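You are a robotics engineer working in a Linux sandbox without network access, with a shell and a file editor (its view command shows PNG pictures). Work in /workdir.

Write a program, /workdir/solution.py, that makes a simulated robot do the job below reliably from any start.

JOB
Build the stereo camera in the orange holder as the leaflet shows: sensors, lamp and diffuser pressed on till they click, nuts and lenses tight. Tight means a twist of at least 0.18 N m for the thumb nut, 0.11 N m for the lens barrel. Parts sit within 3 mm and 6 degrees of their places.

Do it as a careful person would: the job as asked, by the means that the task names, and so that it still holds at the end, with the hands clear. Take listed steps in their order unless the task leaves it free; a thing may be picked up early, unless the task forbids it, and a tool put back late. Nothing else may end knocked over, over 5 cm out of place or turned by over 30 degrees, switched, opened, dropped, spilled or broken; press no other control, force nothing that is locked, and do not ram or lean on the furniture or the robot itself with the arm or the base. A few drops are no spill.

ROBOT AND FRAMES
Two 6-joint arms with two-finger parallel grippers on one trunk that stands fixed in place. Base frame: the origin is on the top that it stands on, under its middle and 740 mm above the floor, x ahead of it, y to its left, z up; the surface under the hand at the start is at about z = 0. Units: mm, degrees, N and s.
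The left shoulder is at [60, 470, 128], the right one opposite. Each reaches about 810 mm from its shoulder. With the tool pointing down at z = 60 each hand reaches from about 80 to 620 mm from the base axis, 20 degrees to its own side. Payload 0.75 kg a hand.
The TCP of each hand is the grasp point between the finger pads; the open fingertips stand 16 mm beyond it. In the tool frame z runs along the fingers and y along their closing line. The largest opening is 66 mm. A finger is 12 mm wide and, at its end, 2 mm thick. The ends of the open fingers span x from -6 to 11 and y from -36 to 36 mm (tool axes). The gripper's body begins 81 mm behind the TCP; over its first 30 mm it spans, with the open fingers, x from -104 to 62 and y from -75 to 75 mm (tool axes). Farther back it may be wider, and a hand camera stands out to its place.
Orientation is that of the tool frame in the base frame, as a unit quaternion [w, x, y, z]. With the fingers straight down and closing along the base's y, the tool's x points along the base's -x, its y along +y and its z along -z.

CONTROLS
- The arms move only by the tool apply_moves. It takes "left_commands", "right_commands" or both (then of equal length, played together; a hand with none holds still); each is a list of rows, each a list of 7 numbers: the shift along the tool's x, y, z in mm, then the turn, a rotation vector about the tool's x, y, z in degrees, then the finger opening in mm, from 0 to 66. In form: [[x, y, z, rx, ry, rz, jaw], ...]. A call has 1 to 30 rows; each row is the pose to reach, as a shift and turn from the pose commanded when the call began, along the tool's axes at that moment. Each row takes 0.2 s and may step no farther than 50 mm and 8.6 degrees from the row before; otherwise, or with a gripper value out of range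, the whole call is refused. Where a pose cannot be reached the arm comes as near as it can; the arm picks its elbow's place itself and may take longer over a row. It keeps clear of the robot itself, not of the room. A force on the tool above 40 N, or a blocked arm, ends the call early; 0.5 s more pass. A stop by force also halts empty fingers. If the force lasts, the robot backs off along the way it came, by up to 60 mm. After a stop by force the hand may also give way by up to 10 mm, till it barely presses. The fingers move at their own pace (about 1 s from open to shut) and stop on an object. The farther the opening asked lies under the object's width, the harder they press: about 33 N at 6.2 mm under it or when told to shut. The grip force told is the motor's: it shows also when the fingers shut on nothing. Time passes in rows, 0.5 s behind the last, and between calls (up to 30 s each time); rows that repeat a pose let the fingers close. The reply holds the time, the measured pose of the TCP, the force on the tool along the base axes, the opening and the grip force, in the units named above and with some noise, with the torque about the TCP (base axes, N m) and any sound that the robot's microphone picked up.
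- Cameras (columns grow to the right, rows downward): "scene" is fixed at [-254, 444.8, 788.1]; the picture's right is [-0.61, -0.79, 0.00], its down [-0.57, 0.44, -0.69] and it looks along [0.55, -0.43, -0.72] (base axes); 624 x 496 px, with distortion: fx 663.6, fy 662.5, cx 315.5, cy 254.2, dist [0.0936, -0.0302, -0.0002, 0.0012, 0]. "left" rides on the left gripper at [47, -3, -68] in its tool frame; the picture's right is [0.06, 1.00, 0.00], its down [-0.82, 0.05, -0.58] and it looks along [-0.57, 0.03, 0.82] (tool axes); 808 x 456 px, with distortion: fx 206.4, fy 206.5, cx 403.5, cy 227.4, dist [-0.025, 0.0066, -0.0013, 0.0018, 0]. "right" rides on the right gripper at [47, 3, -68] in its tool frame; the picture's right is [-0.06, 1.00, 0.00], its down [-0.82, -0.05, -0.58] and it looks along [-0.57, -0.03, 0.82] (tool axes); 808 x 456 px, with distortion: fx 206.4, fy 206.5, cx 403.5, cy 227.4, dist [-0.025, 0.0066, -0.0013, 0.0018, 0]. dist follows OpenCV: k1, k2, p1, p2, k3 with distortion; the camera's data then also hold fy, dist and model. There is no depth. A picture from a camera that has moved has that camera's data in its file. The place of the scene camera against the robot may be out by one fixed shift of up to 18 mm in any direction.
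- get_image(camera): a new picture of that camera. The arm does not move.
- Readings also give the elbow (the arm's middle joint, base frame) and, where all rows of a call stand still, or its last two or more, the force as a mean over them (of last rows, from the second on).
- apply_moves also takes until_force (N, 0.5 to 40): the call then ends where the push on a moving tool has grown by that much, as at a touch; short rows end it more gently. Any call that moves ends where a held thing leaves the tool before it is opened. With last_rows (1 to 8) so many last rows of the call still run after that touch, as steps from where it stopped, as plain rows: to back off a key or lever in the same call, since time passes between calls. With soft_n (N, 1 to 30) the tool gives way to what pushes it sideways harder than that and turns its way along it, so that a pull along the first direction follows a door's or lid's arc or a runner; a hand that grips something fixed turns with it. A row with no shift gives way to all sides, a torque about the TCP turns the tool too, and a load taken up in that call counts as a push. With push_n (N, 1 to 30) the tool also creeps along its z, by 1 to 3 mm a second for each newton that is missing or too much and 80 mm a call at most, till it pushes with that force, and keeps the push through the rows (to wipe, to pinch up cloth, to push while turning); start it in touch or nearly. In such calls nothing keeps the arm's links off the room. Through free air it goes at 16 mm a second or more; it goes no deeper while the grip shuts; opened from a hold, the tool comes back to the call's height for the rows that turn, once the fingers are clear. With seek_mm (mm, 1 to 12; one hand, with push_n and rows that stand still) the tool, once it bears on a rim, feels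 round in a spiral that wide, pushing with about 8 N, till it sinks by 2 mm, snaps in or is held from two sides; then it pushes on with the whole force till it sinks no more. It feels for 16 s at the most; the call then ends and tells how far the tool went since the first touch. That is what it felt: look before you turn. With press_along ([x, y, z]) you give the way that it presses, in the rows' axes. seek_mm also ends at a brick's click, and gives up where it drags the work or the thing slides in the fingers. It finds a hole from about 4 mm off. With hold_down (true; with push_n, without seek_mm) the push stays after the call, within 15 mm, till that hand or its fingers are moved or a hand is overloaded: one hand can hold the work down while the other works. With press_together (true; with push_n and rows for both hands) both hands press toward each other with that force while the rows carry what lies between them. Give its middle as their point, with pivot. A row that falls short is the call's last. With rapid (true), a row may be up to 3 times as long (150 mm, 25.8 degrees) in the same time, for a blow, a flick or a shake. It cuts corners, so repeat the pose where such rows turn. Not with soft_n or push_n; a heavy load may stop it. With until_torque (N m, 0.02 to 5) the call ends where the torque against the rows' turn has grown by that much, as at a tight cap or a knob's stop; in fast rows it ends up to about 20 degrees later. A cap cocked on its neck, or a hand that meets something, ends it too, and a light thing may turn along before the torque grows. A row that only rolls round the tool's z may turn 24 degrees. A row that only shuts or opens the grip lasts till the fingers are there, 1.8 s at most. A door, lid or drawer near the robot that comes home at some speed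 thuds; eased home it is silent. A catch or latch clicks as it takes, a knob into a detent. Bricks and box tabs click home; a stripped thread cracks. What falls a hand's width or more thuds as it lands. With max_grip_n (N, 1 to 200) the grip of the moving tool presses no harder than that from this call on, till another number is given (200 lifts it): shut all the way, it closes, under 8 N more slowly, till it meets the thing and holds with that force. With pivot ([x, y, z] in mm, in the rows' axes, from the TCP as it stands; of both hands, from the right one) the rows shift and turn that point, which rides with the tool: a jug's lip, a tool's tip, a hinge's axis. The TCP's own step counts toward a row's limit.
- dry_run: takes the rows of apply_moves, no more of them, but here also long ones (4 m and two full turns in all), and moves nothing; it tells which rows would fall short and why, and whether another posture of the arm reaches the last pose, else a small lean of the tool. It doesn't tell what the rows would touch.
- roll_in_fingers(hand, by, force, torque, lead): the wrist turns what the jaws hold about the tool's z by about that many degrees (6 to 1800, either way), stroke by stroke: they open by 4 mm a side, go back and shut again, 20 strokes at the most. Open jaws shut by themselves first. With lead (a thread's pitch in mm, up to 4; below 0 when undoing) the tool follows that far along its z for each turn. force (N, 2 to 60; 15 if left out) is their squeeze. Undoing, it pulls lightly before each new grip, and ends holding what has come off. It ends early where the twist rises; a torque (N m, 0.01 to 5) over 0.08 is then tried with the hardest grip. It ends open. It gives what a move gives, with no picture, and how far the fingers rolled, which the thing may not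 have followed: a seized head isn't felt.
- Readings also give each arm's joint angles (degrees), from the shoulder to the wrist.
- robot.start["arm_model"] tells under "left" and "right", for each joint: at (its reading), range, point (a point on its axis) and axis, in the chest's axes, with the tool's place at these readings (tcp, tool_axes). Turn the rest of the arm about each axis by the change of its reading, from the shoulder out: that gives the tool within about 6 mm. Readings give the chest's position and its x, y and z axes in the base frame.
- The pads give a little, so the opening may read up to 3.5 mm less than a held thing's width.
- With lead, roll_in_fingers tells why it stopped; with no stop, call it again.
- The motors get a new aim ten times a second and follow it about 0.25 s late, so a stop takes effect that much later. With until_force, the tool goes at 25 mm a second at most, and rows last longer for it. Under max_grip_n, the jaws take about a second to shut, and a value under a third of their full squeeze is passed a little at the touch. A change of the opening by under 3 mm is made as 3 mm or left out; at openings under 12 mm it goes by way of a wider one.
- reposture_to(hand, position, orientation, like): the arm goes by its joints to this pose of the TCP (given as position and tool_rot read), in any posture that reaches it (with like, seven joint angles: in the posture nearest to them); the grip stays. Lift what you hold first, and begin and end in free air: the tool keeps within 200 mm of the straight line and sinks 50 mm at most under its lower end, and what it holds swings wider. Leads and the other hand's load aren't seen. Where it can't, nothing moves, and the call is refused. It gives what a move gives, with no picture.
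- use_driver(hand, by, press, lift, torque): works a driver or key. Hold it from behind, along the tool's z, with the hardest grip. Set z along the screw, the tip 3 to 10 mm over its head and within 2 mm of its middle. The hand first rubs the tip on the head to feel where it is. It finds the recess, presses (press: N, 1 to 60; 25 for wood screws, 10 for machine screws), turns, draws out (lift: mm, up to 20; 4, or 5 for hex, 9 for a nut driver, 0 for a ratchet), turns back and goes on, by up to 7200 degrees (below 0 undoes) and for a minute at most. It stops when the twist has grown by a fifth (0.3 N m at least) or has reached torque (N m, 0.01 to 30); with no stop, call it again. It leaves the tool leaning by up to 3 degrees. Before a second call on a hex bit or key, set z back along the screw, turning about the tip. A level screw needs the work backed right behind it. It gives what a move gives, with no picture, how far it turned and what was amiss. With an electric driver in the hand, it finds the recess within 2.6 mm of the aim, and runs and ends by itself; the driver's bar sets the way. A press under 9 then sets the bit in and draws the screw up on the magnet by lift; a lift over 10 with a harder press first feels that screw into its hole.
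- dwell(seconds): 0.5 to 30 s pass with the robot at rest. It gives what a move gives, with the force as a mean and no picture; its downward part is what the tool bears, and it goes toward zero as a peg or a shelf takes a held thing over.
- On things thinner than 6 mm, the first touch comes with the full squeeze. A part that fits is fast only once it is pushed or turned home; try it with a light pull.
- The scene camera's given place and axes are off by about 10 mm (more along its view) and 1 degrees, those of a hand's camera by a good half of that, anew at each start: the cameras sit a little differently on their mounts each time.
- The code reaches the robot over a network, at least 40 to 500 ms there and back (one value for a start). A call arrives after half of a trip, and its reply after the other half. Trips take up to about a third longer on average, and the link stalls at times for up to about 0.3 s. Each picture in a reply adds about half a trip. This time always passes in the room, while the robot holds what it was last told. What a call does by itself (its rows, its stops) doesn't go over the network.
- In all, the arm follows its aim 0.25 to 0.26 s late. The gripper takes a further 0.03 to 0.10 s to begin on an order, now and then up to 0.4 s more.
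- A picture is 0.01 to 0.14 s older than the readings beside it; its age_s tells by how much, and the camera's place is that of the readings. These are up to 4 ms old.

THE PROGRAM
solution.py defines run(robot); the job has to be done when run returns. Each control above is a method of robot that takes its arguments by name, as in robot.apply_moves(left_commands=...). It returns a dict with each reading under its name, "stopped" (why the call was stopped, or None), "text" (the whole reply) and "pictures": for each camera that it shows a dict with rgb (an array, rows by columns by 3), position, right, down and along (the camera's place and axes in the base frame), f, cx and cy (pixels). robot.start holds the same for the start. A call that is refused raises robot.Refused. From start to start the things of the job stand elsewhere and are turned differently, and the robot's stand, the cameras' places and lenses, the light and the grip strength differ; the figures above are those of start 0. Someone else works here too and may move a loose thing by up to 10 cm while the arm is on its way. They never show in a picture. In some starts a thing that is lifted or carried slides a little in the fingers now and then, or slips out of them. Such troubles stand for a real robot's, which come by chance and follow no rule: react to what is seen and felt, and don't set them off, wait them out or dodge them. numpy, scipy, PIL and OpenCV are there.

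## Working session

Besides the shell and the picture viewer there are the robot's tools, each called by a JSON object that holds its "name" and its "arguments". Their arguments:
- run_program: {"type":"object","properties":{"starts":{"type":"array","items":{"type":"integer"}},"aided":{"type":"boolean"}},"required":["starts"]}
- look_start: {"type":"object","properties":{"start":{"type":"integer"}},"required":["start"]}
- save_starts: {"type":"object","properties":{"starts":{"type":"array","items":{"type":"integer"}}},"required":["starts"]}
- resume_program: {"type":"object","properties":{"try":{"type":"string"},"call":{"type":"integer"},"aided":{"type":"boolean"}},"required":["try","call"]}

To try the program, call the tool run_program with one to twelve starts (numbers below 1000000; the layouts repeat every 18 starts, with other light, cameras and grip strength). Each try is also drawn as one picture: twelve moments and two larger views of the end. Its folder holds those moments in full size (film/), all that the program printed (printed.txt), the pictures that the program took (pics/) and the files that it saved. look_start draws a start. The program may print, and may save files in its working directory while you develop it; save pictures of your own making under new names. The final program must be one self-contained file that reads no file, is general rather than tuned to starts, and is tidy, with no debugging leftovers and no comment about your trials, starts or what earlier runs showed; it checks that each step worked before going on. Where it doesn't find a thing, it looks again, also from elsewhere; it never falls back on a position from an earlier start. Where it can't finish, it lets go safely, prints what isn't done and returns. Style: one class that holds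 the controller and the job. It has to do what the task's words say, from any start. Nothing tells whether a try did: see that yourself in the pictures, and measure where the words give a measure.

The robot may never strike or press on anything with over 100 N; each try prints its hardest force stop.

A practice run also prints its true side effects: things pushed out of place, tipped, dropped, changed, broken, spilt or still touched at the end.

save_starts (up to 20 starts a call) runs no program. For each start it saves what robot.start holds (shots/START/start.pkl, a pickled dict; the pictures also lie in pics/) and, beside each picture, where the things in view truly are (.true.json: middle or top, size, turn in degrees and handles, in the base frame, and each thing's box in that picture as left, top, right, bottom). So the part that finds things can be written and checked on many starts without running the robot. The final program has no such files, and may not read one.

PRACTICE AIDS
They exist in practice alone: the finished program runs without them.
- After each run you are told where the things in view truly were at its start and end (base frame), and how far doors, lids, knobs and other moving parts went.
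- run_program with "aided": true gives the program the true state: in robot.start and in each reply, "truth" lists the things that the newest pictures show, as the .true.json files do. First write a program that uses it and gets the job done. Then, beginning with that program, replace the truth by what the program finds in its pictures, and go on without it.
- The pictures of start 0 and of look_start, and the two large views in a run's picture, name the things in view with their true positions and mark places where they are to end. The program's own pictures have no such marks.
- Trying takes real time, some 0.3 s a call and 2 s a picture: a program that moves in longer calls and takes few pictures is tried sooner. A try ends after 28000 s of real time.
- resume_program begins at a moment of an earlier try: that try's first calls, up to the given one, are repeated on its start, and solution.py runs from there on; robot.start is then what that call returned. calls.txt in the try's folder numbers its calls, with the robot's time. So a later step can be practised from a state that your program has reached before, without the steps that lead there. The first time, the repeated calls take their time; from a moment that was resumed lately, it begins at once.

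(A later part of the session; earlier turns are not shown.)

```bash
cd /workdir; cat src/d_estimate.py src/e_motion.py
```

```text
# ----------------------------------------------------------------------------------------- the job

# Standard deviations: of an arm's joint zeros and foot, of what these leave unexplained at the tool,
# of the camera's mount, and of a part that stands or is held.
ARM_DOUBT = [1, 1.5, 1.5, 2.5, 2, 2.5, 6, 6, 3]
SWAY_DOUBT = np.array([0.25, 0.25, 0.25, 0.12, 0.12, 0.08])
LOOSE_SWAY = np.array([2.5, 2.5, 2.5, 0.6, 0.6, 0.6])
MOUNT_DOUBT = [0.2, 0.2, 0.3, 0.15, 0.15, 0.1]
STANDING_DOUBT = [40, 40, 0.01, 0.01, 0.01, 25]
HELD_DOUBT = np.array([1.5, 0.5, 1.0, 0.7, 0.7, 1.5])
PUSHED_DOUBT = np.array([0.3, 0.05, 1.2, 0.2, 1.2, 0.1])
SLID_DOUBT = np.array([1.5, 0.5, 3, 1, 4, 1.5])
RELEASED_DOUBT = np.array([1.5, 1.5, 1.5, 1, 1, 2])
SEATED_DOUBT = np.array([0.5, 0.5, 0.15, 0.1, 0.1, 0.4])
THREAD_DOUBT = np.array([0.25, 0.25, 0.8, 0.5, 0.5, 0.01])
PLAY = dict(housing=[0.6, 0.6, 0, 0, 0, 0.3], board=[0.4, 0.4, 0, 0, 0, 0.2], cover=[0.3, 0.3, 0, 0, 0, 0.15])

STIFFNESS = np.array([2.6, 2.6, 2.6, 1, 1, 1]) * 1000
WIGGLE = 1.5
CLEAR_HEIGHT = 115.0
LEAST_SUPPORT = 0.55
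LEVEL = 2.0

# Places (x, y toward the arm's own side, z, yaw toward that side) from which a hand looks over the table.
OVERVIEW = [(50, 240, 250, 0), (250, 230, 250, 0), (440, 300, 230, 0)]
SECOND_LOOKS = [(470, 440, 210, 20), (270, 450, 210, 0), (300, 90, 210, -30), (170, 120, 210, -70), (20, 290, 210, -80),
                (400, 220, 220, -60), (330, 330, 210, 80)]
PARKING = (230, 400, 190, 0)

# How a part is held: the fingertips' height over the part's support, its width there, the yaws and leans
# of the tool, the place along the part, and how much wider than the part the fingers open. Spare grips only
# serve to move a part that is hard to get at.
Grip = namedtuple("Grip", "tips width yaws leans x gap", defaults=((0,), 0, 14))
ALL_ROUND = range(0, 180, 15)
LEANS = (0, 8, -8, 15, -15, 22, -22, 30, -30)
MOST_LEAN = 40
GRIPS = dict(housing=Grip(3.2, 54, (0,)), board=Grip(4.5, 24, (90,)), sensor=Grip(3.5, 21.5, (0, 90)),
             cover=Grip(6, 54, (0,)), nut=Grip(3.2, 24.5, ALL_ROUND), lens=Grip(13, 27, ALL_ROUND),
             lamp=Grip(4, 17.5, ALL_ROUND), diffuser=Grip(3.2, 18, ALL_ROUND))
SPARE_GRIPS = dict(housing=[Grip(6, 6, (90,), LEANS, OPTIC_X * a) for a in ENDS],
                   cover=[Grip(24.5, 16, ALL_ROUND, LEANS, OPTIC_X * a) for a in ENDS])

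# The leaflet's steps: what goes on what, where, from what height over its seat it is guided, at what
# height its catch or thread begins, and the twist in N m that makes it tight.
Step = namedtuple("Step", "kind onto places height entry fixing catch twist", defaults=(0, 0))
STEPS = [Step(HOUSING, HOLDER, (0,), 8, 9, "lay"),
         Step(BOARD, HOUSING, (0,), 16, 31, "lay"),
         Step(SENSOR, BOARD, (OPTIC_X, -OPTIC_X), 1.6, 4, "click", 1.2),
         Step(COVER, HOUSING, (0,), 14.3, 32.7, "lay"),
         Step(NUT, COVER, (STUD_X, -STUD_X), 23.2, 9.5, "screw", 4.6, 0.18),
         Step(LENS, COVER, (OPTIC_X, -OPTIC_X), 23.2, 5, "screw", 2.5, 0.11),
         Step(LAMP, COVER, (0,), 23.2, 5.6, "click", 2.4),
         Step(DIFFUSER, LAMP, (0,), 16, 5, "click", 1.5)]
PITCH = 0.8
STROKE = 150.0
ATTEMPTS = 14

SEARCH = [(0, 0), (0, 0), (0.9, 0), (-0.9, 0), (0, 0.9), (0, -0.9), (1.6, 0), (-1.6, 0)]

Fit = namedtuple("Fit", "state doubt support overall")
Job = namedtuple("Job", "arm part carrier seat step")


class CameraBuilder:
    """Controls both arms and does the job.

    Arms, cameras and parts are nodes of one tree: each has a carrier (None for the table), a base
    pose on it, and a slot in one vector of small corrections that the hand cameras' pictures refine.
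    """

    def __init__(self, robot):
        self.robot = robot
        self.state, self.doubt = np.zeros(0), np.zeros((0, 0))
        self.arms = [self.make_arm(hand) for hand in HANDS]
        self.holder = self.make_node(HOLDER)
        self.parts = [self.make_node(kind) for kind in
                      (HOUSING, BOARD, SENSOR, SENSOR, COVER, NUT, NUT, LENS, LENS, LAMP, DIFFUSER)]
        self.leaflet = self.make_node(LEAFLET)
        self.table = None
        self.decoys, self.upset, self.faults, self.clicks = [], set(), [], 0
        self.note(robot.start)

    # ------------------------------------------------------------------------- where things are

    def make_node(self, kind=None, carrier=None, base=None, doubt=STANDING_DOUBT):
        slot = np.arange(len(doubt)) + len(self.state)
        self.state = np.r_[self.state, np.zeros(len(doubt))]
        self.doubt = block_diag(self.doubt, np.diag(np.square(doubt)))
        return SimpleNamespace(kind=kind, carrier=carrier, base=base, slot=slot, chain=None, score=0.0)

    def make_arm(self, hand):
        start = self.robot.start
        arm = self.make_node(doubt=ARM_DOUBT)
        arm.hand, arm.gains = hand, colour_gains(start["pictures"][hand])
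        arm.chain = make_chain(start["arm_model"][hand], np.array(start["chest position"]))
        arm.joints = read_joints(arm.chain, start, hand)
        arm.aim = arm.looked_from = forward(arm.chain, arm.joints)[0]
        arm.bias, arm.drag, arm.adrift, arm.oriented, arm.grip = np.zeros(6), np.zeros(6), True, False, None
        arm.jaw = arm.width = min(start[hand + "_width"], 66.0)
        given = inv(arm.aim) @ camera_pose(start["pictures"][hand])
        mount = fit_mount([(make_view(start["pictures"][hand], arm.gains, given, arm.width), arm.width)], given)
        arm.tool = self.make_node(None, arm, np.eye(4), SWAY_DOUBT)
        arm.camera = self.make_node(None, arm.tool, mount, MOUNT_DOUBT)
        return arm

    def attach(self, node, carrier, base, doubt):
        """Forgets where a node was and takes it to be at the base pose on its carrier."""
        node.carrier, node.base = carrier, base
        self.state[node.slot] = 0
        self.doubt[node.slot] = self.doubt[:, node.slot] = 0
        self.doubt[node.slot, node.slot] = np.square(doubt)

    def loosen(self, part, doubt):
        """Adds to the doubt about a part, along its carrier's axes."""
        along = block_diag(part.base[:3, :3], part.base[:3, :3])
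        self.doubt[np.ix_(part.slot, part.slot)] += along.T @ np.diag(np.square(doubt)) @ along

    def put_on(self, part, carrier, base, doubt):
        """Like attach, with the doubt given along the carrier's axes."""
        self.attach(part, carrier, base, np.full(6, 0.01))
        self.loosen(part, doubt)

    def stir(self):
        """Allows for a touch having shifted the built parts within their play, and a held one in the fingers."""
        for part in self.parts:
            if self.is_built(part):
                self.doubt[part.slot, part.slot] += np.square(PLAY.get(part.kind.name, 0))
            elif self.hand_of(part):
                self.loosen(part, PUSHED_DOUBT)

    def locate(self, node, state):
        """A node's pose in the base frame, and how it shifts and turns with each correction."""
        if node is None:
            return np.eye(4), np.zeros((6, len(state)))
        error = state[node.slot]
        outer, rates = self.locate(node.carrier, state)
        if node.chain:
            pose, rates[:, node.slot[:6]] = forward(node.chain, node.joints + error[:6])
            rates[:3, node.slot[6:]] = np.eye(3)
            return upright(*error[6:]) @ pose, rates
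        pose = outer @ node.base @ as_pose(error)
        rates[:3] += np.cross(rates[3:].T, pose[:3, 3] - outer[:3, 3]).T * RAD
        rates[:3, node.slot[:3]] = rates[3:, node.slot[3:]] = (outer @ node.base)[:3, :3]
        return pose, rates

    def pose(self, node):
        return self.locate(node, self.state)[0]

    def picture(self, arm):
        """A new view from the arm's camera."""
        picture = self.robot.get_image(camera=arm.hand)["pictures"][arm.hand]
        return self.view_of(arm, picture)

    def view_of(self, arm, picture):
        """The view in a picture just taken. The sway known from the last one fades with the way since."""
        here = forward(arm.chain, arm.joints)[0]
        kept = 0.9 * np.exp(-norm(pose_gap(here, arm.looked_from) / [200, 200, 200, 60, 60, 60]))
        slot, arm.looked_from = arm.tool.slot, here
        self.state[slot] *= kept
        self.doubt[slot] *= kept
        self.doubt[:, slot] *= kept
        self.doubt[slot, slot] += (1 - kept ** 2) * SWAY_DOUBT ** 2
        return make_view(picture, arm.gains, arm.camera.base, arm.width)

    def measure(self, arm, view, nodes, state, doubt, reach):
        """Finds the edges of the nodes' solids in a view, near where the state puts them."""
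        camera, camera_rates = self.locate(arm.camera, state)
        located = [self.locate(node, state) for node in nodes]
        pieces = [(k, piece, inv(camera) @ located[k][0]) for k, node in enumerate(nodes)
                  for piece in visible_solids(node.kind, located[k][0])]
        drawn = [(k, piece, *outline(piece, pose)) for k, piece, pose in pieces
                 if piece.colour and (piece.colour != ANY or reach <= 3)]
        points, normals = (np.vstack([entry[column] for entry in drawn]) for column in (2, 3))
        group = np.repeat(np.arange(len(drawn)), [len(entry[2]) for entry in drawn])
        shown = (points[:, 2] > 15) & (np.abs(points[:, 0]) < 2.1 * points[:, 2]) & in_sight(view, project(view, points))
        shown &= points @ camera[2, :3] < -0.4 * norm(points, axis=1)
        for _, piece, pose in pieces:
            shown[shown] = ~hidden_by(piece, pose, points[shown])
        points, normals, group = points[shown], normals[shown], group[shown]
        if len(points) == 0:
            return None
        owner = np.array([entry[0] for entry in drawn])[group]
        spots, slopes = mapped(camera, points), edge_slopes(view, points, normals) @ camera[:3, :3].T
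        rates = -edge_rates(spots - camera[:3, 3], slopes) @ camera_rates
        for k, (pose, own_rates) in enumerate(located):
            rates[owner == k] += edge_rates(spots[owner == k] - pose[:3, 3], slopes[owner == k]) @ own_rates
        reach = np.clip(1.5 + 4 * np.sqrt((rates @ doubt * rates).sum(1)), 2, reach)
        colours = np.array([entry[1].colour for entry in drawn], np.float32)[group]
        scale = view.focal[0] / points[:, 2]
        sizes = np.array([entry[1].reach for entry in drawn])[group] * scale
        distance, strength = find_edges(view, points, normals, colours, np.clip(0.8 * sizes, 2, reach))
        return SimpleNamespace(points=points, owner=owner, group=group, rates=rates, reach=reach,
                               distance=distance, sharp=strength > 5, blur=0.3 + 0.12 * scale)

    def fit(self, arm, view, nodes, state, doubt):
        """Refines all corrections from a view, starting at the given state; nothing is kept yet.

        Each solid counts as a few measurements only, and may look a little larger or smaller than it is.
        The support of a node is the share of its visible outline that lies on an edge.
        """
        count, firmness = len(state), inv(doubt)
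        for reach in (26, 18, 12, 8, 5, 3, 2, 2):
            edges = self.measure(arm, view, nodes, state, doubt, reach)
            if edges is None:
                return Fit(self.state, doubt, np.zeros(len(nodes)), 0.0)
            _, group, sizes = np.unique(edges.group, return_inverse=True, return_counts=True)
            rates = np.hstack([edges.rates, np.eye(len(sizes))[group]])
            prior = block_diag(firmness, np.eye(len(sizes)) / 0.3 ** 2)
            pull = np.r_[firmness @ (self.state - state), np.zeros(len(sizes))]
            share, step = edges.sharp * np.minimum(0.6, 10 / sizes)[group], np.zeros(len(prior))
            for _ in range(4):
                weight = share * trust(edges.distance - rates @ step, np.maximum(edges.blur, (edges.reach - 1) / 2.5))
                matrix = prior + rates.T @ (rates * weight[:, None])
                step = np.linalg.solve(matrix, pull + rates.T @ (weight * edges.distance))
            state = state + step[:count]
        on_edge = edges.sharp & (np.abs(edges.distance - edges.rates @ step[:count]) < 2.6 * edges.blur)
        support = np.bincount(edges.owner, on_edge, len(nodes)) / np.maximum(np.bincount(edges.owner, None, len(nodes)), 12)
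        doubt = inv(matrix)[:count, :count]
        return Fit(state, (doubt + doubt.T) / 2, support, on_edge.sum() / max(len(on_edge), 12))

    # ---------------------------------------------------------------------------- moving an arm

    def note(self, reply):
        self.reply = reply
        self.clicks += "snap" in str(reply.get("heard"))
        for arm in self.arms:
            arm.joints = read_joints(arm.chain, reply, arm.hand)
            arm.width = reply[arm.hand + "_width"]

    def call(self, control, **arguments):
        self.note(getattr(self.robot, control)(**arguments))
        return self.reply

    def joints_for(self, arm, pose):
        """Joint readings at which the tool truly has the pose, or None if it is out of reach."""
        error = self.state[arm.slot]
        joints = reach(arm.chain, upright(*-error[6:]) @ pose @ inv(as_pose(self.state[arm.tool.slot])))
        return None if joints is None else joints - error[:6]

    def pose_at(self, arm, joints):
        error = self.state[arm.slot]
        return upright(*error[6:]) @ forward(arm.chain, joints + error[:6])[0] @ as_pose(self.state[arm.tool.slot])

    def send(self, arm, aims, **options):
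        """Plays commanded tool poses, one a row. Tells whether all of them were played.

        A stop puts the command about where the arm stands.
        """
        for first in range(0, len(aims), 30):
            batch = aims[first:first + 30]
            rows = [[*map(float, as_six(inv(arm.aim) @ aim)), float(arm.jaw)] for aim in batch]
            reply = self.call("apply_moves", **{arm.hand + "_commands": rows}, **options)
            arm.aim = batch[-1]
            if reply["stopped"] or any("out of reach" in key for key in reply):
                arm.aim, arm.adrift = forward(arm.chain, arm.joints)[0], True
                return False
        return True

    def aim_for(self, arm, joints):
        return forward(arm.chain, joints - droop(arm.chain, joints) + arm.bias)[0]

    def regain_aim(self, arm):
        """Commands the pose that the arm stands in outright, so that the command is known again."""
        aim = self.aim_for(arm, arm.joints)
        x, y, z, w = map(float, Rotation.from_matrix(aim[:3, :3]).as_quat())
        like = np.zeros(7)
        like[arm.chain.used] = arm.joints
        try:
            self.call("reposture_to", hand=arm.hand, position=aim[:3, 3].tolist(), orientation=[w, x, y, z],
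                      like=like.tolist())
        except self.robot.Refused:
            return
        arm.aim, arm.adrift = aim, False

    def follow(self, arm, path):
        """Moves through joint angles, one set a row, leading each moving joint by its friction.

        Each move corrects the joints' offsets and frictions by a share of what they missed.
        """
        path = np.array(path)
        ways = np.diff(path, axis=0, prepend=[arm.joints])
        ways = np.sign(ways) * (np.abs(ways).sum(0) > 0.08)
        led = [joints + (stickiness(arm.chain, joints) + arm.drag) * way for joints, way in zip(path, ways)]
        if not self.send(arm, in_rows(arm.aim, [self.aim_for(arm, joints) for joints in [*led, led[-1], led[-1], path[-1]]])):
            return False
        missed = 0.1 * np.clip(path[-1] - arm.joints, -0.25, 0.25)
        arm.bias = np.clip(arm.bias + missed * np.abs(ways[-1]), -0.5, 0.5)
        arm.drag = np.clip(arm.drag + missed * ways[-1], -0.15, 0.2)
        return True

    def glide(self, arm, pose, pace):
        """Moves the tool along a straight line, by about the pace in each row."""
        start = self.pose(arm.tool)
        count = int(norm(pose_gap(pose, start) / [1, 1, 1, 0.4, 0.4, 0.4]) / pace) + 2
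        path = [self.joints_for(arm, between(start, pose, k / count)) for k in range(1, count + 1)]
        path = list(itertools.takewhile(lambda joints: joints is not None, path))
        return bool(path) and self.follow(arm, path) and len(path) == count

    def nudge(self, arm, pose, across=0.6, up=1.0, yaw=0.6, tries=4):
        """Brings the tool to a pose close by, within the given tolerances. Tells whether it got there.

        A joint that has stayed short of its goal is sent that much beyond it.
        """
        goal, beyond = self.joints_for(arm, pose), np.zeros(6)
        for attempt in range(tries + 1):
            gap, start = pose_gap(pose, self.pose(arm.tool)), arm.joints
            if norm(gap[:2]) < across and abs(gap[2]) < up and abs(gap[5]) < yaw:
                return True
            if goal is None or attempt == tries or not self.follow(arm, [(start + goal) / 2, goal + beyond]):
                return False
            short = goal - arm.joints
            beyond = np.where(short * (goal - start) > 0, beyond + np.clip(0.7 * short, -0.3, 0.3), 0)
        return False

    def bearing_down(self, arm, joints, force):
        """The command under which the arm, held at the joint angles, pushes straight down with the force."""
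        return self.aim_for(arm, joints - forward(arm.chain, joints)[1][2] / RAD * force / STIFFNESS)

    def obstacles(self, ignored=()):
        """Face planes, in the base frame, of all that the hand has to keep clear of. A wall backs the table."""
        planes = [np.array([[-1, 0, 0, self.table[1][0]]]), *(piece.planes for piece in FIXTURES)]
        for node in [self.leaflet, self.holder, *self.parts]:
            if node.base is not None and not self.hand_of(node) and not any(node is other for other in ignored):
                into = inv(self.pose(node))
                planes += [piece.planes @ into for piece in node.kind.solids if piece.reach > 9]
        return planes

    def hand_of(self, part):
        return next((arm for arm in self.arms if part.carrier is arm.tool), None)

    def held_by(self, arm):
        return next((part for part in self.parts if part.carrier is arm.tool), None)

    def hull_of(self, arm):
        """Points on the hand and on the underside of what it holds, in the tool's frame."""
        part, points = self.held_by(arm), hand_points(arm.jaw if arm.jaw > 0 else arm.width)
        if part is None:
            return points
        length, width, _ = part.kind.size
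        underside = [[x, side * width / 2, 0] for x in np.linspace(-length / 2, length / 2, 7) for side in ENDS]
        return np.vstack([points, mapped(inv(self.pose(arm.tool)) @ self.pose(part), np.array(underside))])

    def within_reach(self, arm, pose, radius=600.0):
        """The pose, drawn toward the shoulder to the given radius and as far as it takes to reach it."""
        pose, foot = pose.copy(), arm.chain.points[0, :2]
        way = pose[:2, 3] - foot
        for distance in np.arange(min(radius, norm(way)), 0, -10):
            pose[:2, 3] = foot + way * distance / norm(way)
            if self.joints_for(arm, pose) is not None:
                return pose
        return None

    def above(self, arm, pose, height):
        """The pose raised toward the height, as far as the arm reaches."""
        poses = (raised(pose, rise) for rise in np.arange(height - pose[2, 3], 0, -8))
        return next((higher for higher in poses if self.joints_for(arm, higher) is not None), pose)

    def routes(self, arm, goal):
        """Ways to the goal as joint angles at their corners: up, across and down, ever more roundabout."""
        start = self.pose(arm.tool)
        low = max(CLEAR_HEIGHT, min(start[2, 3], goal[2, 3]))
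        if norm(pose_gap(goal, start)[[0, 1, 5]]) < 30:
            yield [self.joints_for(arm, goal)]
        for height, radius in ((low, 600), (low, 420), (low + 50, 320), (low + 100, 240)):
            ends = [self.above(arm, pose, height) for pose in (start, goal)]
            inner = [self.within_reach(arm, raised(pose, max(height - pose[2, 3], 0)), radius) for pose in ends]
            corners = [self.joints_for(arm, pose) for pose in (ends[0], *inner, ends[1], goal) if pose is not None]
            yield [joints for joints in corners if joints is not None]

    def travel(self, arm, goal):
        """Takes the hand to a pose by the first way that keeps clear of everything."""
        if self.joints_for(arm, goal) is None:
            return False
        if arm.adrift:
            self.regain_aim(arm)
        obstacles, hull, best = self.obstacles(), self.hull_of(arm), (-np.inf, None)
        wanted = min(20, *(clearance(obstacles, mapped(pose, hull)) - 2 for pose in (self.pose(arm.tool), goal)))
        for corners in self.routes(arm, goal):
            path = joint_path(arm.chain, [arm.joints, *corners])
            room = clearance(obstacles, np.vstack([mapped(self.pose_at(arm, joints), hull) for joints in path]))
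            if room > best[0]:
                best = room, path
            if room >= wanted:
                break
        return self.follow(arm, best[1])

    def set_jaw(self, arm, opening):
        arm.jaw = opening
        self.send(arm, [arm.aim])
```

```bash
cd /workdir; cat src/f_find.py src/g_pick.py
```

```text
    # ---------------------------------------------------------------------------- finding things

    def look(self, arm, wanted=(), view=None, state=None, least=LEAST_SUPPORT):
        """Fits the assembly, what the hand holds and the wanted parts to a view; gives each one's support.

        A poor fit is tried again with more sway of the hand allowed. The fit is kept only if all wanted
        parts are where it puts them.
        """
        view = view or self.picture(arm)
        nodes = [node for node in [self.holder, *self.parts] if node.base is not None and (
            self.is_built(node) or node.carrier is arm.tool or any(node is other for other in wanted))]
        state, loose = self.state if state is None else state, self.doubt.copy()
        loose[arm.tool.slot, arm.tool.slot] += LOOSE_SWAY ** 2
        fit = self.fit(arm, view, nodes, state, self.doubt)
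        if fit.overall < 0.85:
            second = self.fit(arm, view, nodes, state, loose)
            fit = second if second.overall > max(fit.overall + 0.08, 0.65) else fit
        for node, support in zip(nodes, fit.support):
            node.support = support
        if any(node.support < least for node in wanted):
            return False
        self.state, self.doubt = fit.state, fit.doubt
        return True

    def try_guesses(self, arm, view, part, guesses, doubt):
        """Puts a part at the guess at its pose whose own merit and support in a view add up best; gives that sum."""
        sums = []
        for merit, guess in guesses:
            self.put_on(part, part.carrier, guess, doubt)
            sums.append(merit + self.fit(arm, view, [part], self.state, self.doubt).support[0])
        self.put_on(part, part.carrier, guesses[np.argmax(sums)][1], doubt)
        return max(sums)

    def is_built(self, node):
        return node is self.holder or node.carrier is not None and self.is_built(node.carrier)

    def sight_holder(self, arm, view):
        """Looks for the holder in a view and, if it is there, learns the arm's errors from it."""
        found = sightings(chart_of(view, self.pose(arm.camera)), HOLDER)
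        if not found or found[0].score < 0.8 or found[0].seen < 0.7:
            return
        first, state = self.holder.base is None, self.state.copy()
        if first:
            self.attach(self.holder, None, found[0].pose, STANDING_DOUBT)
        x, y, *_, yaw = as_six(inv(self.holder.base) @ found[0].pose)
        state[self.holder.slot] = x, y, 0, 0, 0, wrapped(yaw, 180)
        if self.look(arm, [self.holder], view, state, least=0.8):
            arm.oriented = True
        elif first:
            self.holder.base = None

    def is_plausible(self, chart, kind, pose):
        """Whether a loose part could stand at the pose and be seen there."""
        spot = np.array([[*pose[:2, 3], 5]])
        fixed = [piece.planes for piece in FIXTURES] + [HOLDER.solids[0].planes @ inv(self.pose(self.holder))]
        behind = self.leaflet.base is not None and hidden_by(
            LEAFLET.solids[0], upright(*-chart.eye) @ self.leaflet.base @ upright(y=5 - kind.size[1] / 2), spot - chart.eye)[0]
        known = any(name == kind.name and norm((place - spot[0])[:2]) < 20 for name, place in self.decoys)
        near = min(radius_of(arm.chain, pose) for arm in self.arms) < 700
        on_table = np.all((self.table[0] < pose[:2, 3]) & (pose[:2, 3] < self.table[1] - 10))
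        return clearance(fixed, spot) > 4 and near and on_table and not behind and not known

    def take_stock(self, chart):
        """Updates from a chart where the loose parts stand."""
        loose = [part for part in self.parts if part.carrier is None]
        for part in loose:
            if part.base is not None and is_bare(chart, part.kind, self.pose(part)):
                part.base, part.score = None, 0.0
        kinds = {part.kind.name: part.kind for part in loose}.values()
        found = [(sighting, kind) for kind in kinds for sighting in sightings(chart, kind, kind.name in self.upset)
                 if self.is_plausible(chart, kind, sighting.pose)]
        updated = []
        for sighting, kind in sorted(found, key=lambda entry: -entry[0].score):
            near = [part for part in loose if part.base is not None and norm(
                (self.pose(part) - sighting.pose)[:2, 3]) < (max(40, kind.size[0] / 2) if part.kind is kind else 22)]
            same = [part for part in near if part.kind is kind]
            rivals = [part for part in near if part.kind is not kind]
            part = min(same or [part for part in loose if part.kind is kind], key=lambda part: part.score)
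            needed = max([part.score - 0.12 * bool(same), *(rival.score for rival in rivals)])
            if sighting.score > needed and not any(part is other for other in updated):
                for rival in rivals:
                    rival.base, rival.score = None, 0.0
                self.put_on(part, None, sighting.pose, STANDING_DOUBT)
                part.score = sighting.score
                updated.append(part)

    def side_pose(self, arm, x, y, z, yaw):
        """A pose given toward the arm's own side, drawn back from the wall and to within reach."""
        side = np.sign(arm.chain.points[0, 1])
        return self.within_reach(arm, pointing_down(min(x, max(self.table[1][0] - 145, 250)), y * side, z, yaw * side))

    def survey(self):
        """Finds the table's edges, the holder, the leaflet and the parts, and learns both arms' errors on the way."""
        shots = []
        for stop in [None, *OVERVIEW, *SECOND_LOOKS]:
            if len(shots) > 2 * len(OVERVIEW) and all(arm.oriented for arm in self.arms):
                break
            for arm in self.arms:
                if stop:
                    self.travel(arm, self.side_pose(arm, *stop))
                view = self.picture(arm) if stop else self.view_of(arm, self.robot.start["pictures"][arm.hand])
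                self.sight_holder(arm, view)
                shots.append((arm, view, arm.joints))
            charts = [chart_of(view, self.pose_at(arm, joints) @ arm.camera.base) for arm, view, joints in shots]
            self.table = table_bounds(charts)
        if self.holder.base is None:
            return False
        leaflet = find_leaflet(charts)
        if leaflet.score > 0.2:
            self.attach(self.leaflet, None, leaflet.pose, STANDING_DOUBT)
        for chart in charts:
            self.take_stock(chart)
        return True

    def make_room(self, arm):
        """Takes the other hand out of the way."""
        for other in self.arms:
            parking = self.side_pose(other, *PARKING)
            if other is not arm and norm((self.pose(other.tool) - parking)[:3, 3]) > 60:
                self.travel(other, parking)

    def viewpoint(self, arm, pose, height, setback):
        """A clear pose from which the camera looks down on a place, near the hand's present yaw."""
        obstacles, hull, present = self.obstacles(), self.hull_of(arm), yaw_of(self.pose(arm.tool))
        offsets = [(-setback - back, aside) for back, aside in ((0, 0), (45, 0), (0, 60), (0, -60), (95, 0))]
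        for rise, offset, change in itertools.product((0, 40, 90), offsets, (0, 30, -30, 60, -60, 90, -90, 135, -135, 180)):
            goal = self.within_reach(arm, upright(*pose[:2, 3], height + rise, present + change) @ pointing_down(*offset))
            if goal is not None and clearance(obstacles, mapped(goal, hull)) > 25:
                joints = self.joints_for(arm, goal)
                if abs(joints[5]) < 140 and shoulder_room(arm.chain, joints) > 10:
                    return goal
        return None

    def guesses_at(self, part, chart, toward):
        """Poses, each with a merit, in which a sighted part may rest.

        One that lies rather keeps the way it points toward. A long one has little to show when it lies, so
        it is rather taken to stand.
        """
        here = self.pose(part)
        guesses = [(-0.002 * twist, here @ upright(yaw=twist)) for twist in ((0, 30, 60) if part.kind is SENSOR else (0,))]
        if part.kind.name in self.upset:
            guesses += [(score + 0.4 * min(pose[:2, 2] @ toward, 0) - 0.3 * (is_long(part.kind) and tipping_of(pose) > 0), pose)
                        for score, _, pose in sightings(chart, part.kind, True) if norm((pose - here)[:2, 3]) < max(30, part.kind.size[0] / 2)]
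        return guesses

    def inspect(self, arm, part):
        """Looks at a loose part from above and measures its pose. Tells whether it was there."""
        low, ahead = (170, 15) if is_long(part.kind) else (CLEAR_HEIGHT, -35 if part.kind.name in self.upset else 15)
        toward = self.pose(part)[:2, 2]
        for height, setback in ((low, ahead), (low + 40, 80)):
            goal = self.viewpoint(arm, self.pose(part), height, setback)
            if goal is None or not self.travel(arm, goal):
                continue
            view = self.picture(arm)
            chart, part.score = chart_of(view, self.pose(arm.camera)), 0.0
            self.take_stock(chart)
            if part.base is None:
                return False
            self.try_guesses(arm, view, part, self.guesses_at(part, chart, toward), STANDING_DOUBT)
            if self.look(arm, [part], view, least=LEAST_SUPPORT if part.score else 0.8):
                return True
        self.decoys.append((part.kind.name, self.pose(part)[:3, 3]))
        part.base, part.score = None, 0.0
        return False

    # --------------------------------------------------------------------------- taking a part

    def easiest(self, arm, part, grip, grasps, least_room):
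        """Of tool poses that hold a part, the one that is clearest and easiest for the arm; None if none will do."""
        obstacles, hull, options = self.obstacles([part]), hand_points(min(grip.width + grip.gap, 66)), []
        for grasp in grasps:
            room = clearance(obstacles, mapped(grasp, hull))
            joints = self.joints_for(arm, grasp) if room > least_room else None
            lifted = None if joints is None else self.joints_for(arm, raised(grasp, part.kind.size[2] + 15))
            if lifted is not None and shoulder_room(arm.chain, joints) > 0:
                rolling = 0.03 * abs(joints[5] - arm.joints[5]) + 0.02 * abs(joints[5])
                straining = 0.3 * (180 - tilt_of(grasp)) + 0.3 * max(45 - lifted[2], 0)
                options.append((min(room, shoulder_room(arm.chain, joints), 20) - rolling - straining, grasp))
        return max(options, key=lambda option: option[0])[1] if options else None

    def choose_grasp(self, arm, part, grip, pose, least_room=1.0):
        """The best tool pose for a grip on a part that has the pose, or None if the arm has none."""
        ground = ground_of(part.kind, pose)
        grasps = [ground @ upright(grip.x, 0, grip.tips + 0.1 * abs(lean), yaw) @ leaning(lean) @ pointing_down(yaw=side)
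                  @ upright(-PAD_X, 0, -TIP) for yaw, lean, side in itertools.product(grip.yaws, grip.leans, (0, 180))]
        return self.easiest(arm, part, grip, grasps, least_room)

    def grips_to_install(self, part):
        return [] if tipping_of(self.pose(part)) else [GRIPS[part.kind.name]]

    def grips_to_move(self, part):
        """The grips by which a loose part can be moved, the best first.

        A small part that has tipped is taken aslant, so that it can be set down nearer to standing, and a
        long one by its upper edge.
        """
        grip, tipping = GRIPS[part.kind.name], tipping_of(self.pose(part))
        if not tipping:
            return [grip._replace(leans=LEANS), *SPARE_GRIPS.get(part.kind.name, [])]
        if is_long(part.kind):
            return [Grip(33, part.kind.size[2], (90,), x=2, gap=38)]
        middle = mapped(lying(part.kind, tipping), np.array([0, 0, part.kind.size[2] / 2]))
        yaws = (0,) if tipping < 150 else range(0, 360, part.kind.period or 15)
        return [Grip(max(middle[2] - 7, 2.8), grip.width, yaws, (lean,)) for lean in (MOST_LEAN, 32, 20, 0, -20)]

    def pick(self, arm, part, grip):
        """Takes a part that was just measured off the table. Tells whether the hand holds it."""
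        grasp = self.choose_grasp(arm, part, grip, self.pose(part))
        if grasp is None:
            return False
        on_part, rise = inv(self.pose(part)) @ grasp, part.kind.size[2] + 12 if part.kind is not BOARD else 25
        arm.grip, arm.jaw = grip, min(grip.width + grip.gap, 66)
        if not self.travel(arm, raised(grasp, rise)):
            return False
        if not self.look(arm, [part]):
            return False
        grasp = self.pose(part) @ on_part
        self.nudge(arm, raised(grasp, rise), across=1.5, up=5, yaw=2, tries=2)
        self.glide(arm, raised(grasp, 0.5), pace=6)
        if self.nudge(arm, grasp, across=1.0, up=1.3, yaw=1.5, tries=3) or self.nudge(arm, grasp, across=1.8, up=2.3, yaw=3):
            self.set_jaw(arm, 0)
        if not -4.5 < arm.width - grip.width < 2.5:
            self.let_go(arm)
            return False
        if is_long(part.kind) and tipping_of(self.pose(part)):
            on_edge = ground_of(part.kind, self.pose(part)) @ upright(grip.x) @ lying(part.kind, 90)
            self.put_on(part, None, on_edge, STANDING_DOUBT)
            on_part = inv(on_edge) @ grasp
        hold, planned = self.hold_of(arm, part), inv(on_part)
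        pitch = turn_vector(hold[:3, :3] @ on_part[:3, :3])[1]
        hold = as_pose([hold[0, 3], planned[1, 3], hold[2, 3], 0, pitch, 0]) @ frame(planned[:3, :3])
        self.put_on(part, arm.tool, hold, HELD_DOUBT)
        self.glide(arm, self.above(arm, self.pose(arm.tool), max(60, grasp[2, 3] + 30)), pace=8)
        return True

    def hold_of(self, arm, part):
        return inv(self.pose(arm.tool)) @ self.pose(part)

    def holds(self, arm):
        """Whether the fingers are still shut on the part that they took."""
        return arm.width > max(arm.grip.width - 8, 1)

    def check_hold(self, arm, part):
        """Measures how a part lies in the fingers, anew if it has slid. Tells whether it is still held."""
        if not self.holds(arm):
            return False
        view = self.picture(arm)
        if self.look(arm, [part], view, least=0.7):
            return True
        hold, needed = self.hold_of(arm, part), max(part.support + 0.05, 0.45)
        guesses = [(-0.003 * k, upright(z=slide + TIP) @ leaning(pitch) @ upright(z=-TIP) @ hold)
                   for k, (slide, pitch) in enumerate(itertools.product((0, 5, -4), (0, 7, -7)))]
        if self.try_guesses(arm, view, part, guesses, SLID_DOUBT) < needed:
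            self.put_on(part, arm.tool, hold, HELD_DOUBT)
        self.look(arm, [part], view, least=0.4)
        return True

    def let_go(self, arm):
        """Opens the fingers and draws them straight up."""
        self.set_jaw(arm, min(arm.grip.width + arm.grip.gap - 1, 66))
        here = self.pose(arm.tool)
        self.glide(arm, self.above(arm, here, max(here[2, 3] + 35, 90)), pace=8)
```

```bash
cd /workdir; cat src/h_place.py src/i_fix.py src/j_job.py
```

```text
    # -------------------------------------------------------------------------- setting a part on

    def seat_for(self, arm, part, carrier, spot, attitude=np.eye(4)):
        """How the held part is best turned on a spot of its carrier; None if the arm can't set it there."""
        hold, place = self.hold_of(arm, part), self.pose(carrier) @ spot
        grasps = [place @ upright(yaw=yaw) @ attitude @ inv(hold) for yaw in range(0, 360, part.kind.period or 15)]
        grasp = self.easiest(arm, part, arm.grip, grasps, -1.5)
        return None if grasp is None else spot @ inv(place) @ grasp @ hold

    def goal_for(self, job, rise):
        """The tool's pose at which the held part is right over its seat."""
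        return raised(self.pose(job.carrier) @ job.seat, rise) @ inv(self.hold_of(job.arm, job.part))

    def misfit(self, job):
        """The part's pose as seen from its seat."""
        return inv(self.pose(job.carrier) @ job.seat) @ self.pose(job.part)

    def height_over(self, job):
        """How far the higher end of the part is over its seat."""
        pose = self.misfit(job)
        return pose[2, 3] + abs(pose[2, 0]) * min(job.part.kind.size[0] / 2, STUD_X)

    def bear_down(self, arm, force):
        """Pushes straight down with the force, then eases off. Gives the force that was read."""
        joints = arm.joints
        sinking = np.linalg.solve(forward(arm.chain, joints)[1], [0, 0, -1, 0, 0, 0])
        lead = stickiness(arm.chain, joints) * np.sign(sinking) * [0, 1, 1, 0, 1, 0]
        shares = [*np.arange(3, force, 4), force, force, force]
        whole = self.send(arm, in_rows(arm.aim, [self.bearing_down(arm, joints + lead, share) for share in shares]))
        felt = self.reply[arm.hand + "_wrist_force"][2] if whole else np.inf
        self.send(arm, in_rows(arm.aim, [self.bearing_down(arm, arm.joints, 1)]))
        self.stir()
        return felt

    def wiggle_down(self, arm, pose, twisting):
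        """Lowers the tool to a pose and circles it there from the wrist, so that what has caught slips in."""
        start, goal = arm.joints, self.joints_for(arm, pose)
        if goal is None:
            return
        lead = stickiness(arm.chain, goal) * np.sign(goal - start) * [0, 1, 1, 0, 1, 0]
        path = [start + (goal - start) * k / 7 + lead for k in range(1, 8)]
        for k, size in enumerate([*np.linspace(0.6, WIGGLE, 16), 0.8 * WIGGLE, 0.6 * WIGGLE, 0.4 * WIGGLE, 0.2 * WIGGLE, 0]):
            circling = np.array([0, 0, 0, np.cos(1.15 * k), np.sin(1.15 * k), twisting * 0.7 * np.sin(1.7 * k)])
            path.append(goal + lead * [0, 1, 1, 0, 0, 0] + size * circling)
        self.send(arm, in_rows(arm.aim, [self.aim_for(arm, joints) for joints in path]))
        self.stir()

    def lower(self, job):
        """Brings the held part over its seat and down into its guides, trying round about if it catches on them."""
        arm, part, entry, clicks = job.arm, job.part, job.step.entry, self.clicks
        for offset in SEARCH:
            aimed = job._replace(seat=job.seat @ upright(*offset))
            self.glide(arm, self.goal_for(aimed, entry + 5), pace=5)
            if not self.check_hold(arm, part) or tilt_of(self.goal_for(job, 0)) < 166:
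                return False
            self.nudge(arm, self.goal_for(aimed, entry + 4.5), across=0.55, up=2.5, yaw=0.35 if is_long(part.kind) else 1.5, tries=3)
            self.wiggle_down(arm, self.goal_for(aimed, max(entry - 10, job.step.catch - 2.5)), is_long(part.kind))
            held = self.check_hold(arm, part)
            if self.clicks > clicks or held and self.height_over(job) < max(entry - 4, (entry + job.step.catch) / 2):
                return True
        return False

    def free_spots(self, part, arms):
        """Clear places on the table at which each of the arms can hold the part, the nearest first."""
        length, width, _ = part.kind.size
        body = np.array([[x, y, 4] for x in np.linspace(-length / 2, length / 2, 13) for y in (-width / 2, 0, width / 2)])
        obstacles, spots = self.obstacles([part]), []
        for x, y, yaw in itertools.product(range(60, 440, 15), range(-300, 301, 15), range(0, 180, 30) if is_long(part.kind) else [0]):
            spot = upright(x, y, 0, yaw)
            stretch = max(radius_of(arm.chain, spot) for arm in arms)
            room = clearance(obstacles, mapped(spot, body)) if 300 < stretch < 575 and norm([x, y]) > 165 else 0
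            if room > 6:
                spots.append((stretch - 2 * min(room, 30), spot))
        for _, spot in sorted(spots, key=lambda entry: entry[0]):
            if all(self.choose_grasp(arm, part, GRIPS[part.kind.name], spot, 2.5) is not None for arm in arms):
                yield spot

    def put_down(self, arm):
        """Stands what the hand holds on a clear place of the table, for both arms to reach if there is one."""
        part = self.held_by(arm)
        attitudes = [pointing_down() @ leaning(lean) @ self.hold_of(arm, part) for lean in range(-MOST_LEAN, MOST_LEAN + 1)]
        on_edge = is_long(part.kind) and tipping_of(attitudes[MOST_LEAN])
        attitude = attitudes[MOST_LEAN] if on_edge else min(attitudes, key=tilt_of)
        attitude = resting(part.kind, attitude) if tilt_of(attitude) > 5 else np.eye(4)
        if on_edge:
            attitude = upright(*attitude[:2, 2] * part.kind.size[1] / 2) @ attitude
        for spot in itertools.chain(self.free_spots(part, self.arms), self.free_spots(part, [arm])):
            job = Job(arm, part, None, self.seat_for(arm, part, None, spot, attitude), None)
            if job.seat is not None and self.travel(arm, self.goal_for(job, 35)) or not self.holds(arm):
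                break
        else:
            return
        self.check_hold(arm, part)
        if self.holds(arm):
            self.glide(arm, self.goal_for(job, -1.5), pace=4)
            self.bear_down(arm, 4)
            if on_edge:
                return self.push_over(arm, part, spot)
        self.leave_behind(arm)

    def push_over(self, arm, part, spot):
        """Opens the fingers and, with one of them, tips a long part from its side onto the spot next to it."""
        sweep = -self.pose(part)[:2, 2] * (arm.grip.gap / 2 + 22)
        self.put_on(part, None, spot, STANDING_DOUBT)
        self.set_jaw(arm, arm.grip.width + arm.grip.gap - 1)
        self.glide(arm, upright(*sweep) @ self.pose(arm.tool), pace=3)
        self.let_go(arm)

    def leave_behind(self, arm):
        """Lets go of a part, or of where it was, and takes it to rest on the table below."""
        part = self.held_by(arm)
        place = self.pose(part)
        yaw = bearing(place[:2, 2]) if tipping_of(place) else yaw_of(place)
        self.put_on(part, None, upright(*place[:2, 3], 0, yaw) @ lying(part.kind, tipping_of(place)), STANDING_DOUBT)
        if not self.holds(arm):
            self.upset.add(part.kind.name)
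        self.let_go(arm)

    # ----------------------------------------------------------------------------- fixing a part

    def lay(self, job):
        """Takes a part that is in its guides down to its seat. Tells whether it got there."""
        for _ in range(3):
            self.glide(job.arm, self.goal_for(job, -1), pace=3)
            self.bear_down(job.arm, 4)
            if not self.check_hold(job.arm, job.part):
                return False
            if self.height_over(job) < 2.5:
                return True
            self.wiggle_down(job.arm, self.goal_for(job, -2), True)
        return False

    def press(self, job, clicks):
        """Presses a part that is on its plug, ever harder, till it clicks. Tells whether it did."""
        for force in (5, 9, 12, 15, 18):
            if self.clicks > clicks or self.bear_down(job.arm, force) > 33:
                break
        self.check_hold(job.arm, job.part)
        return self.clicks > clicks

    def level(self, job):
        """Presses with the shut fingers on top of a part that went on askew, so that it sits flat."""
        arm, part = job.arm, job.part
        top = mapped(self.pose(job.carrier) @ job.seat, np.array([0, 0, part.kind.size[2] + 1]))
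        touch = pointing_down(*top, yaw_of(self.pose(arm.tool))) @ upright(-PAD_X, 0, -TIP)
        self.set_jaw(arm, 0)
        self.glide(arm, raised(touch, 6), pace=5)
        if self.nudge(arm, raised(touch, 6), across=1.2, up=2.5, yaw=5):
            self.glide(arm, raised(touch, -1.5), pace=2)
            self.bear_down(arm, 9)
        self.glide(arm, raised(touch, 12), pace=4)
        self.let_go(arm)
        self.attach(part, job.carrier, job.seat, RELEASED_DOUBT)

    def roll(self, arm, angle, pace=22, **options):
        """Rolls the wrist clockwise by the angle. Tells whether it went all the way."""
        count = int(abs(angle) / pace) + 1
        return self.send(arm, [arm.aim @ upright(yaw=angle * k / count) for k in range(1, count + 1)], **options)

    def room_to_roll(self, arm):
        """How far the wrist is from the end of a clockwise stroke."""
        return STROKE + arm.joints[5] * arm.chain.axes[5, 2]

    def in_line(self, job):
        """The tool's pose, at its present yaw, in which its axis is that of a part on its thread."""
        axis, rise = self.pose(job.carrier) @ job.seat, np.clip(self.misfit(job)[2, 3], 0, job.step.entry)
        return axis @ pointing_down(0, 0, rise + job.arm.grip.tips + TIP, yaw_of(inv(axis) @ self.pose(job.arm.tool)))

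    def grip_anew(self, job, room, looking):
        """Opens, rolls back till there is the room to roll, and grips a part on its thread in line with it."""
        arm, part = job.arm, job.part
        self.set_jaw(arm, arm.grip.width + 10)
        if arm.adrift:
            self.regain_aim(arm)
        if tilt_of(self.pose(arm.tool)) < 177:
            self.glide(arm, self.in_line(job), pace=4)
        self.roll(arm, min(self.room_to_roll(arm) - room, 0))
        if looking:
            self.stir()
            self.doubt[part.slot[2], part.slot[2]] += 0.6 ** 2
            self.look(arm)
        self.nudge(arm, self.in_line(job), across=1.3, up=2.0, yaw=5, tries=3)
        self.set_jaw(arm, 0)
        return abs(arm.width - arm.grip.width) < 3.5

    def run_down(self, job):
        """One stroke. Gives the angle turned and whether the part still turned freely."""
        room = self.room_to_roll(job.arm)
        free = self.roll(job.arm, room, until_torque=0.1)
        angle = room - self.room_to_roll(job.arm)
        job.part.base = raised(job.part.base, -min(PITCH * angle / 360, max(self.misfit(job)[2, 3], 0)))
        return angle, free

    def tighten(self, job):
        """Twists a part slowly till it withstands more than is asked, and a little on. Tells whether it did."""
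        tight = not self.roll(job.arm, 36, pace=2.5, until_torque=1.1 * job.step.twist)
        if tight:
            self.roll(job.arm, 10, pace=3)
        return tight

    def screw(self, job):
        """Turns a part that sits on its thread down, stroke by stroke.

        Tells whether it ends "tight", "spinning" without taking hold, or "unproven". A part that binds
        while it is still high is turned back and started anew.
        """
        arm, step = job.arm, job.step
        self.bear_down(arm, 3)
        self.attach(job.part, job.carrier, raised(job.seat, step.catch), THREAD_DOUBT)
        needed, turned, free = 360 * step.catch / PITCH, 0.0, True
        for stroke in range(int(needed / STROKE) + 8):
            room, looking = 2 * STROKE if free else 60, stroke % 3 == 0 or not free
            if not (self.grip_anew(job, room, looking) or self.grip_anew(job, room, True)):
                break
            high = self.misfit(job)[2, 3] > 0.6 * step.catch
            if free:
                if stroke == 0 or high and turned > 0.6 * needed:
                    self.bear_down(arm, 3)
                angle, free = self.run_down(job)
                turned += angle
                if free and turned > needed + 1500:
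                    return "spinning"
            elif high and turned < 0.7 * needed:
                self.roll(arm, -90)
                free = True
            elif self.tighten(job):
                return "tight"
            else:
                free = turned < 0.9 * needed
        return "unproven"

    # ------------------------------------------------------------------------------- the whole job

    def search(self, kind):
        """Looks over the table from more and more places till a part of the kind turns up."""
        missed = next((place for name, place in reversed(self.decoys) if name == kind.name), np.zeros(3))
        for arm in sorted(self.arms, key=lambda arm: norm(arm.chain.points[0] - missed)):
            stops = [self.side_pose(arm, *stop) for stop in OVERVIEW + SECOND_LOOKS]
            for stop in sorted(stops, key=lambda stop: norm(stop[:3, 3] - missed)):
                if self.loose(kind):
                    return
                self.make_room(arm)
                if self.travel(arm, stop):
                    self.take_stock(chart_of(self.picture(arm), self.pose(arm.camera)))
        if not self.loose(kind):
            self.decoys.clear()
            self.upset.add(kind.name)

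    def loose(self, kind):
        return [part for part in self.parts if part.kind is kind and part.carrier is None and part.base is not None]

    def first_grip(self, arm, part, grips):
        """The first of the grips by which the arm can take a loose part, or None."""
        return next((grip for grip in grips if self.choose_grasp(arm, part, grip, self.pose(part)) is not None), None)

    def fetch(self, arm, part, grips_for):
        """Measures a loose part and takes it by the first of its grips that will do. Tells whether it did."""
        self.make_room(arm)
        arm.jaw = 66
        grip = self.inspect(arm, part) and self.first_grip(arm, part, grips_for(part))
        return bool(grip) and self.pick(arm, part, grip)

    def bring_near(self, part):
        """Moves a part to where both arms can take it straight from above, and toward standing if it has tipped."""
        arms = sorted(self.arms, key=lambda arm: radius_of(arm.chain, self.pose(part)))
        arm = next((arm for grip in self.grips_to_move(part) for arm in arms if self.first_grip(arm, part, [grip])), arms[0])
        if self.fetch(arm, part, self.grips_to_move):
            self.put_down(arm)

    def is_seated(self, job):
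        """Whether the last look showed the part in its place."""
        misfit = self.misfit(job)
        return job.part.support > 0.35 and norm(misfit[:2, 3]) < 3 and self.height_over(job) < 3 and tilt_of(misfit) < 6

    def release(self, job):
        """Lets go of a part on its seat. Tells whether it is then seen to stay there."""
        arm, part = job.arm, job.part
        self.attach(part, job.carrier, job.seat @ self.misfit(job), RELEASED_DOUBT)
        self.let_go(arm)
        if job.step.fixing == "click" and tilt_of(self.misfit(job)) > LEVEL:
            self.level(job)
        self.stir()
        self.look(arm)
        for height in (130, 170):
            goal = None if self.is_seated(job) else self.viewpoint(arm, self.pose(part), height, height - 110)
            if goal is not None and self.travel(arm, goal):
                self.attach(part, job.carrier, job.seat, RELEASED_DOUBT)
                self.look(arm)
        if not self.is_seated(job):
            self.put_on(part, None, self.pose(part), STANDING_DOUBT)
            self.upset.add(part.kind.name)
            return False
        x, y, *_, yaw = as_six(self.misfit(job))
        self.attach(part, job.carrier, job.seat @ upright(*np.clip([x, y], -1, 1), 0, np.clip(yaw, -3, 3)), SEATED_DOUBT)
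        return True

    def take_off(self, arm, nut):
        """Lifts off a nut that is upside down, which only its thread shows, and lays it on its side."""
        self.put_on(nut, None, self.pose(nut) @ lying(NUT, 180), RELEASED_DOUBT)
        self.upset.add(NUT.name)
        grip = self.first_grip(arm, nut, self.grips_to_move(nut))
        if grip and self.pick(arm, nut, grip):
            self.put_down(arm)

    def install(self, arm, part, step, carrier, spot):
        """Takes the held part to its place and fixes it there. Tells whether it did."""
        if not self.check_hold(arm, part):
            return False
        job, clicks = Job(arm, part, carrier, self.seat_for(arm, part, carrier, spot), step), self.clicks
        if job.seat is None or not self.travel(arm, self.goal_for(job, step.entry + 25)):
            return False
        if not self.check_hold(arm, part) or not self.lower(job):
            return False
        if step.fixing != "screw":
            return (self.lay(job) if step.fixing == "lay" else self.press(job, clicks)) and self.release(job)
        outcome, seated = self.screw(job), self.release(job)
        if seated and outcome == "spinning" and part.kind is NUT:
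            self.take_off(arm, part)
            return False
        if seated and outcome != "tight":
            self.faults.append(f"a {part.kind.name} is in place but did not prove tight")
        return seated

    def attempt(self, step, carrier, spot):
        """Finds a part for a step, and installs it or hands it on to the better arm. Tells whether it is installed."""
        self.empty_hands()
        self.search(step.kind)
        target = self.pose(carrier) @ spot
        options = [(arm, part, bool(self.first_grip(arm, part, self.grips_to_install(part))))
                   for arm, part in itertools.product(self.arms, self.loose(step.kind))
                   if self.choose_grasp(arm, part, GRIPS[step.kind.name], target) is not None]
        if not options:
            return False
        radii = [radius_of(arm.chain, target) for arm, *_ in options]
        arm, part, ready = options[np.argmin([max(radius, 500) + 0.01 * radius - 45 * option[2]
                                              for radius, option in zip(radii, options)])]
        if ready:
            return self.fetch(arm, part, self.grips_to_install) and self.install(arm, part, step, carrier, spot)
        self.bring_near(part)
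        return False

    def carry_out(self, step, place):
        """Gets one part of a step into its place, trying anew after each mishap. Tells whether it did."""
        carrier = next(node for node in [self.holder, *self.parts] if node.kind is step.onto)
        return any(self.attempt(step, carrier, upright(place, 0, step.height)) for _ in range(ATTEMPTS))

    def empty_hands(self):
        for arm in self.arms:
            if self.held_by(arm) and self.holds(arm):
                self.glide(arm, self.above(arm, self.pose(arm.tool), CLEAR_HEIGHT), pace=6)
                self.put_down(arm)
            elif self.held_by(arm):
                self.leave_behind(arm)

    def stand_clear(self):
        self.empty_hands()
        for arm in self.arms:
            self.set_jaw(arm, max(arm.jaw, min(arm.width + 12, 66)))
            self.travel(arm, self.side_pose(arm, *PARKING))

    def build(self):
        """Does the leaflet's steps in their order, clears the hands away and says how it went."""
        left = [(step, place) for step in STEPS for place in step.places]
        try:
            if self.survey():
                while left and self.carry_out(*left[0]):
                    left.pop(0)
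        except (self.robot.Refused, np.linalg.LinAlgError) as error:
            self.faults.append(f"the work was broken off ({error})")
        self.stand_clear()
        self.faults += [f"a {step.kind.name} is not in place" for step, _ in left]
        print("Not done: " + "; ".join(self.faults) + "." if self.faults else "The camera is built.")


def run(robot):
    CameraBuilder(robot).build()
```

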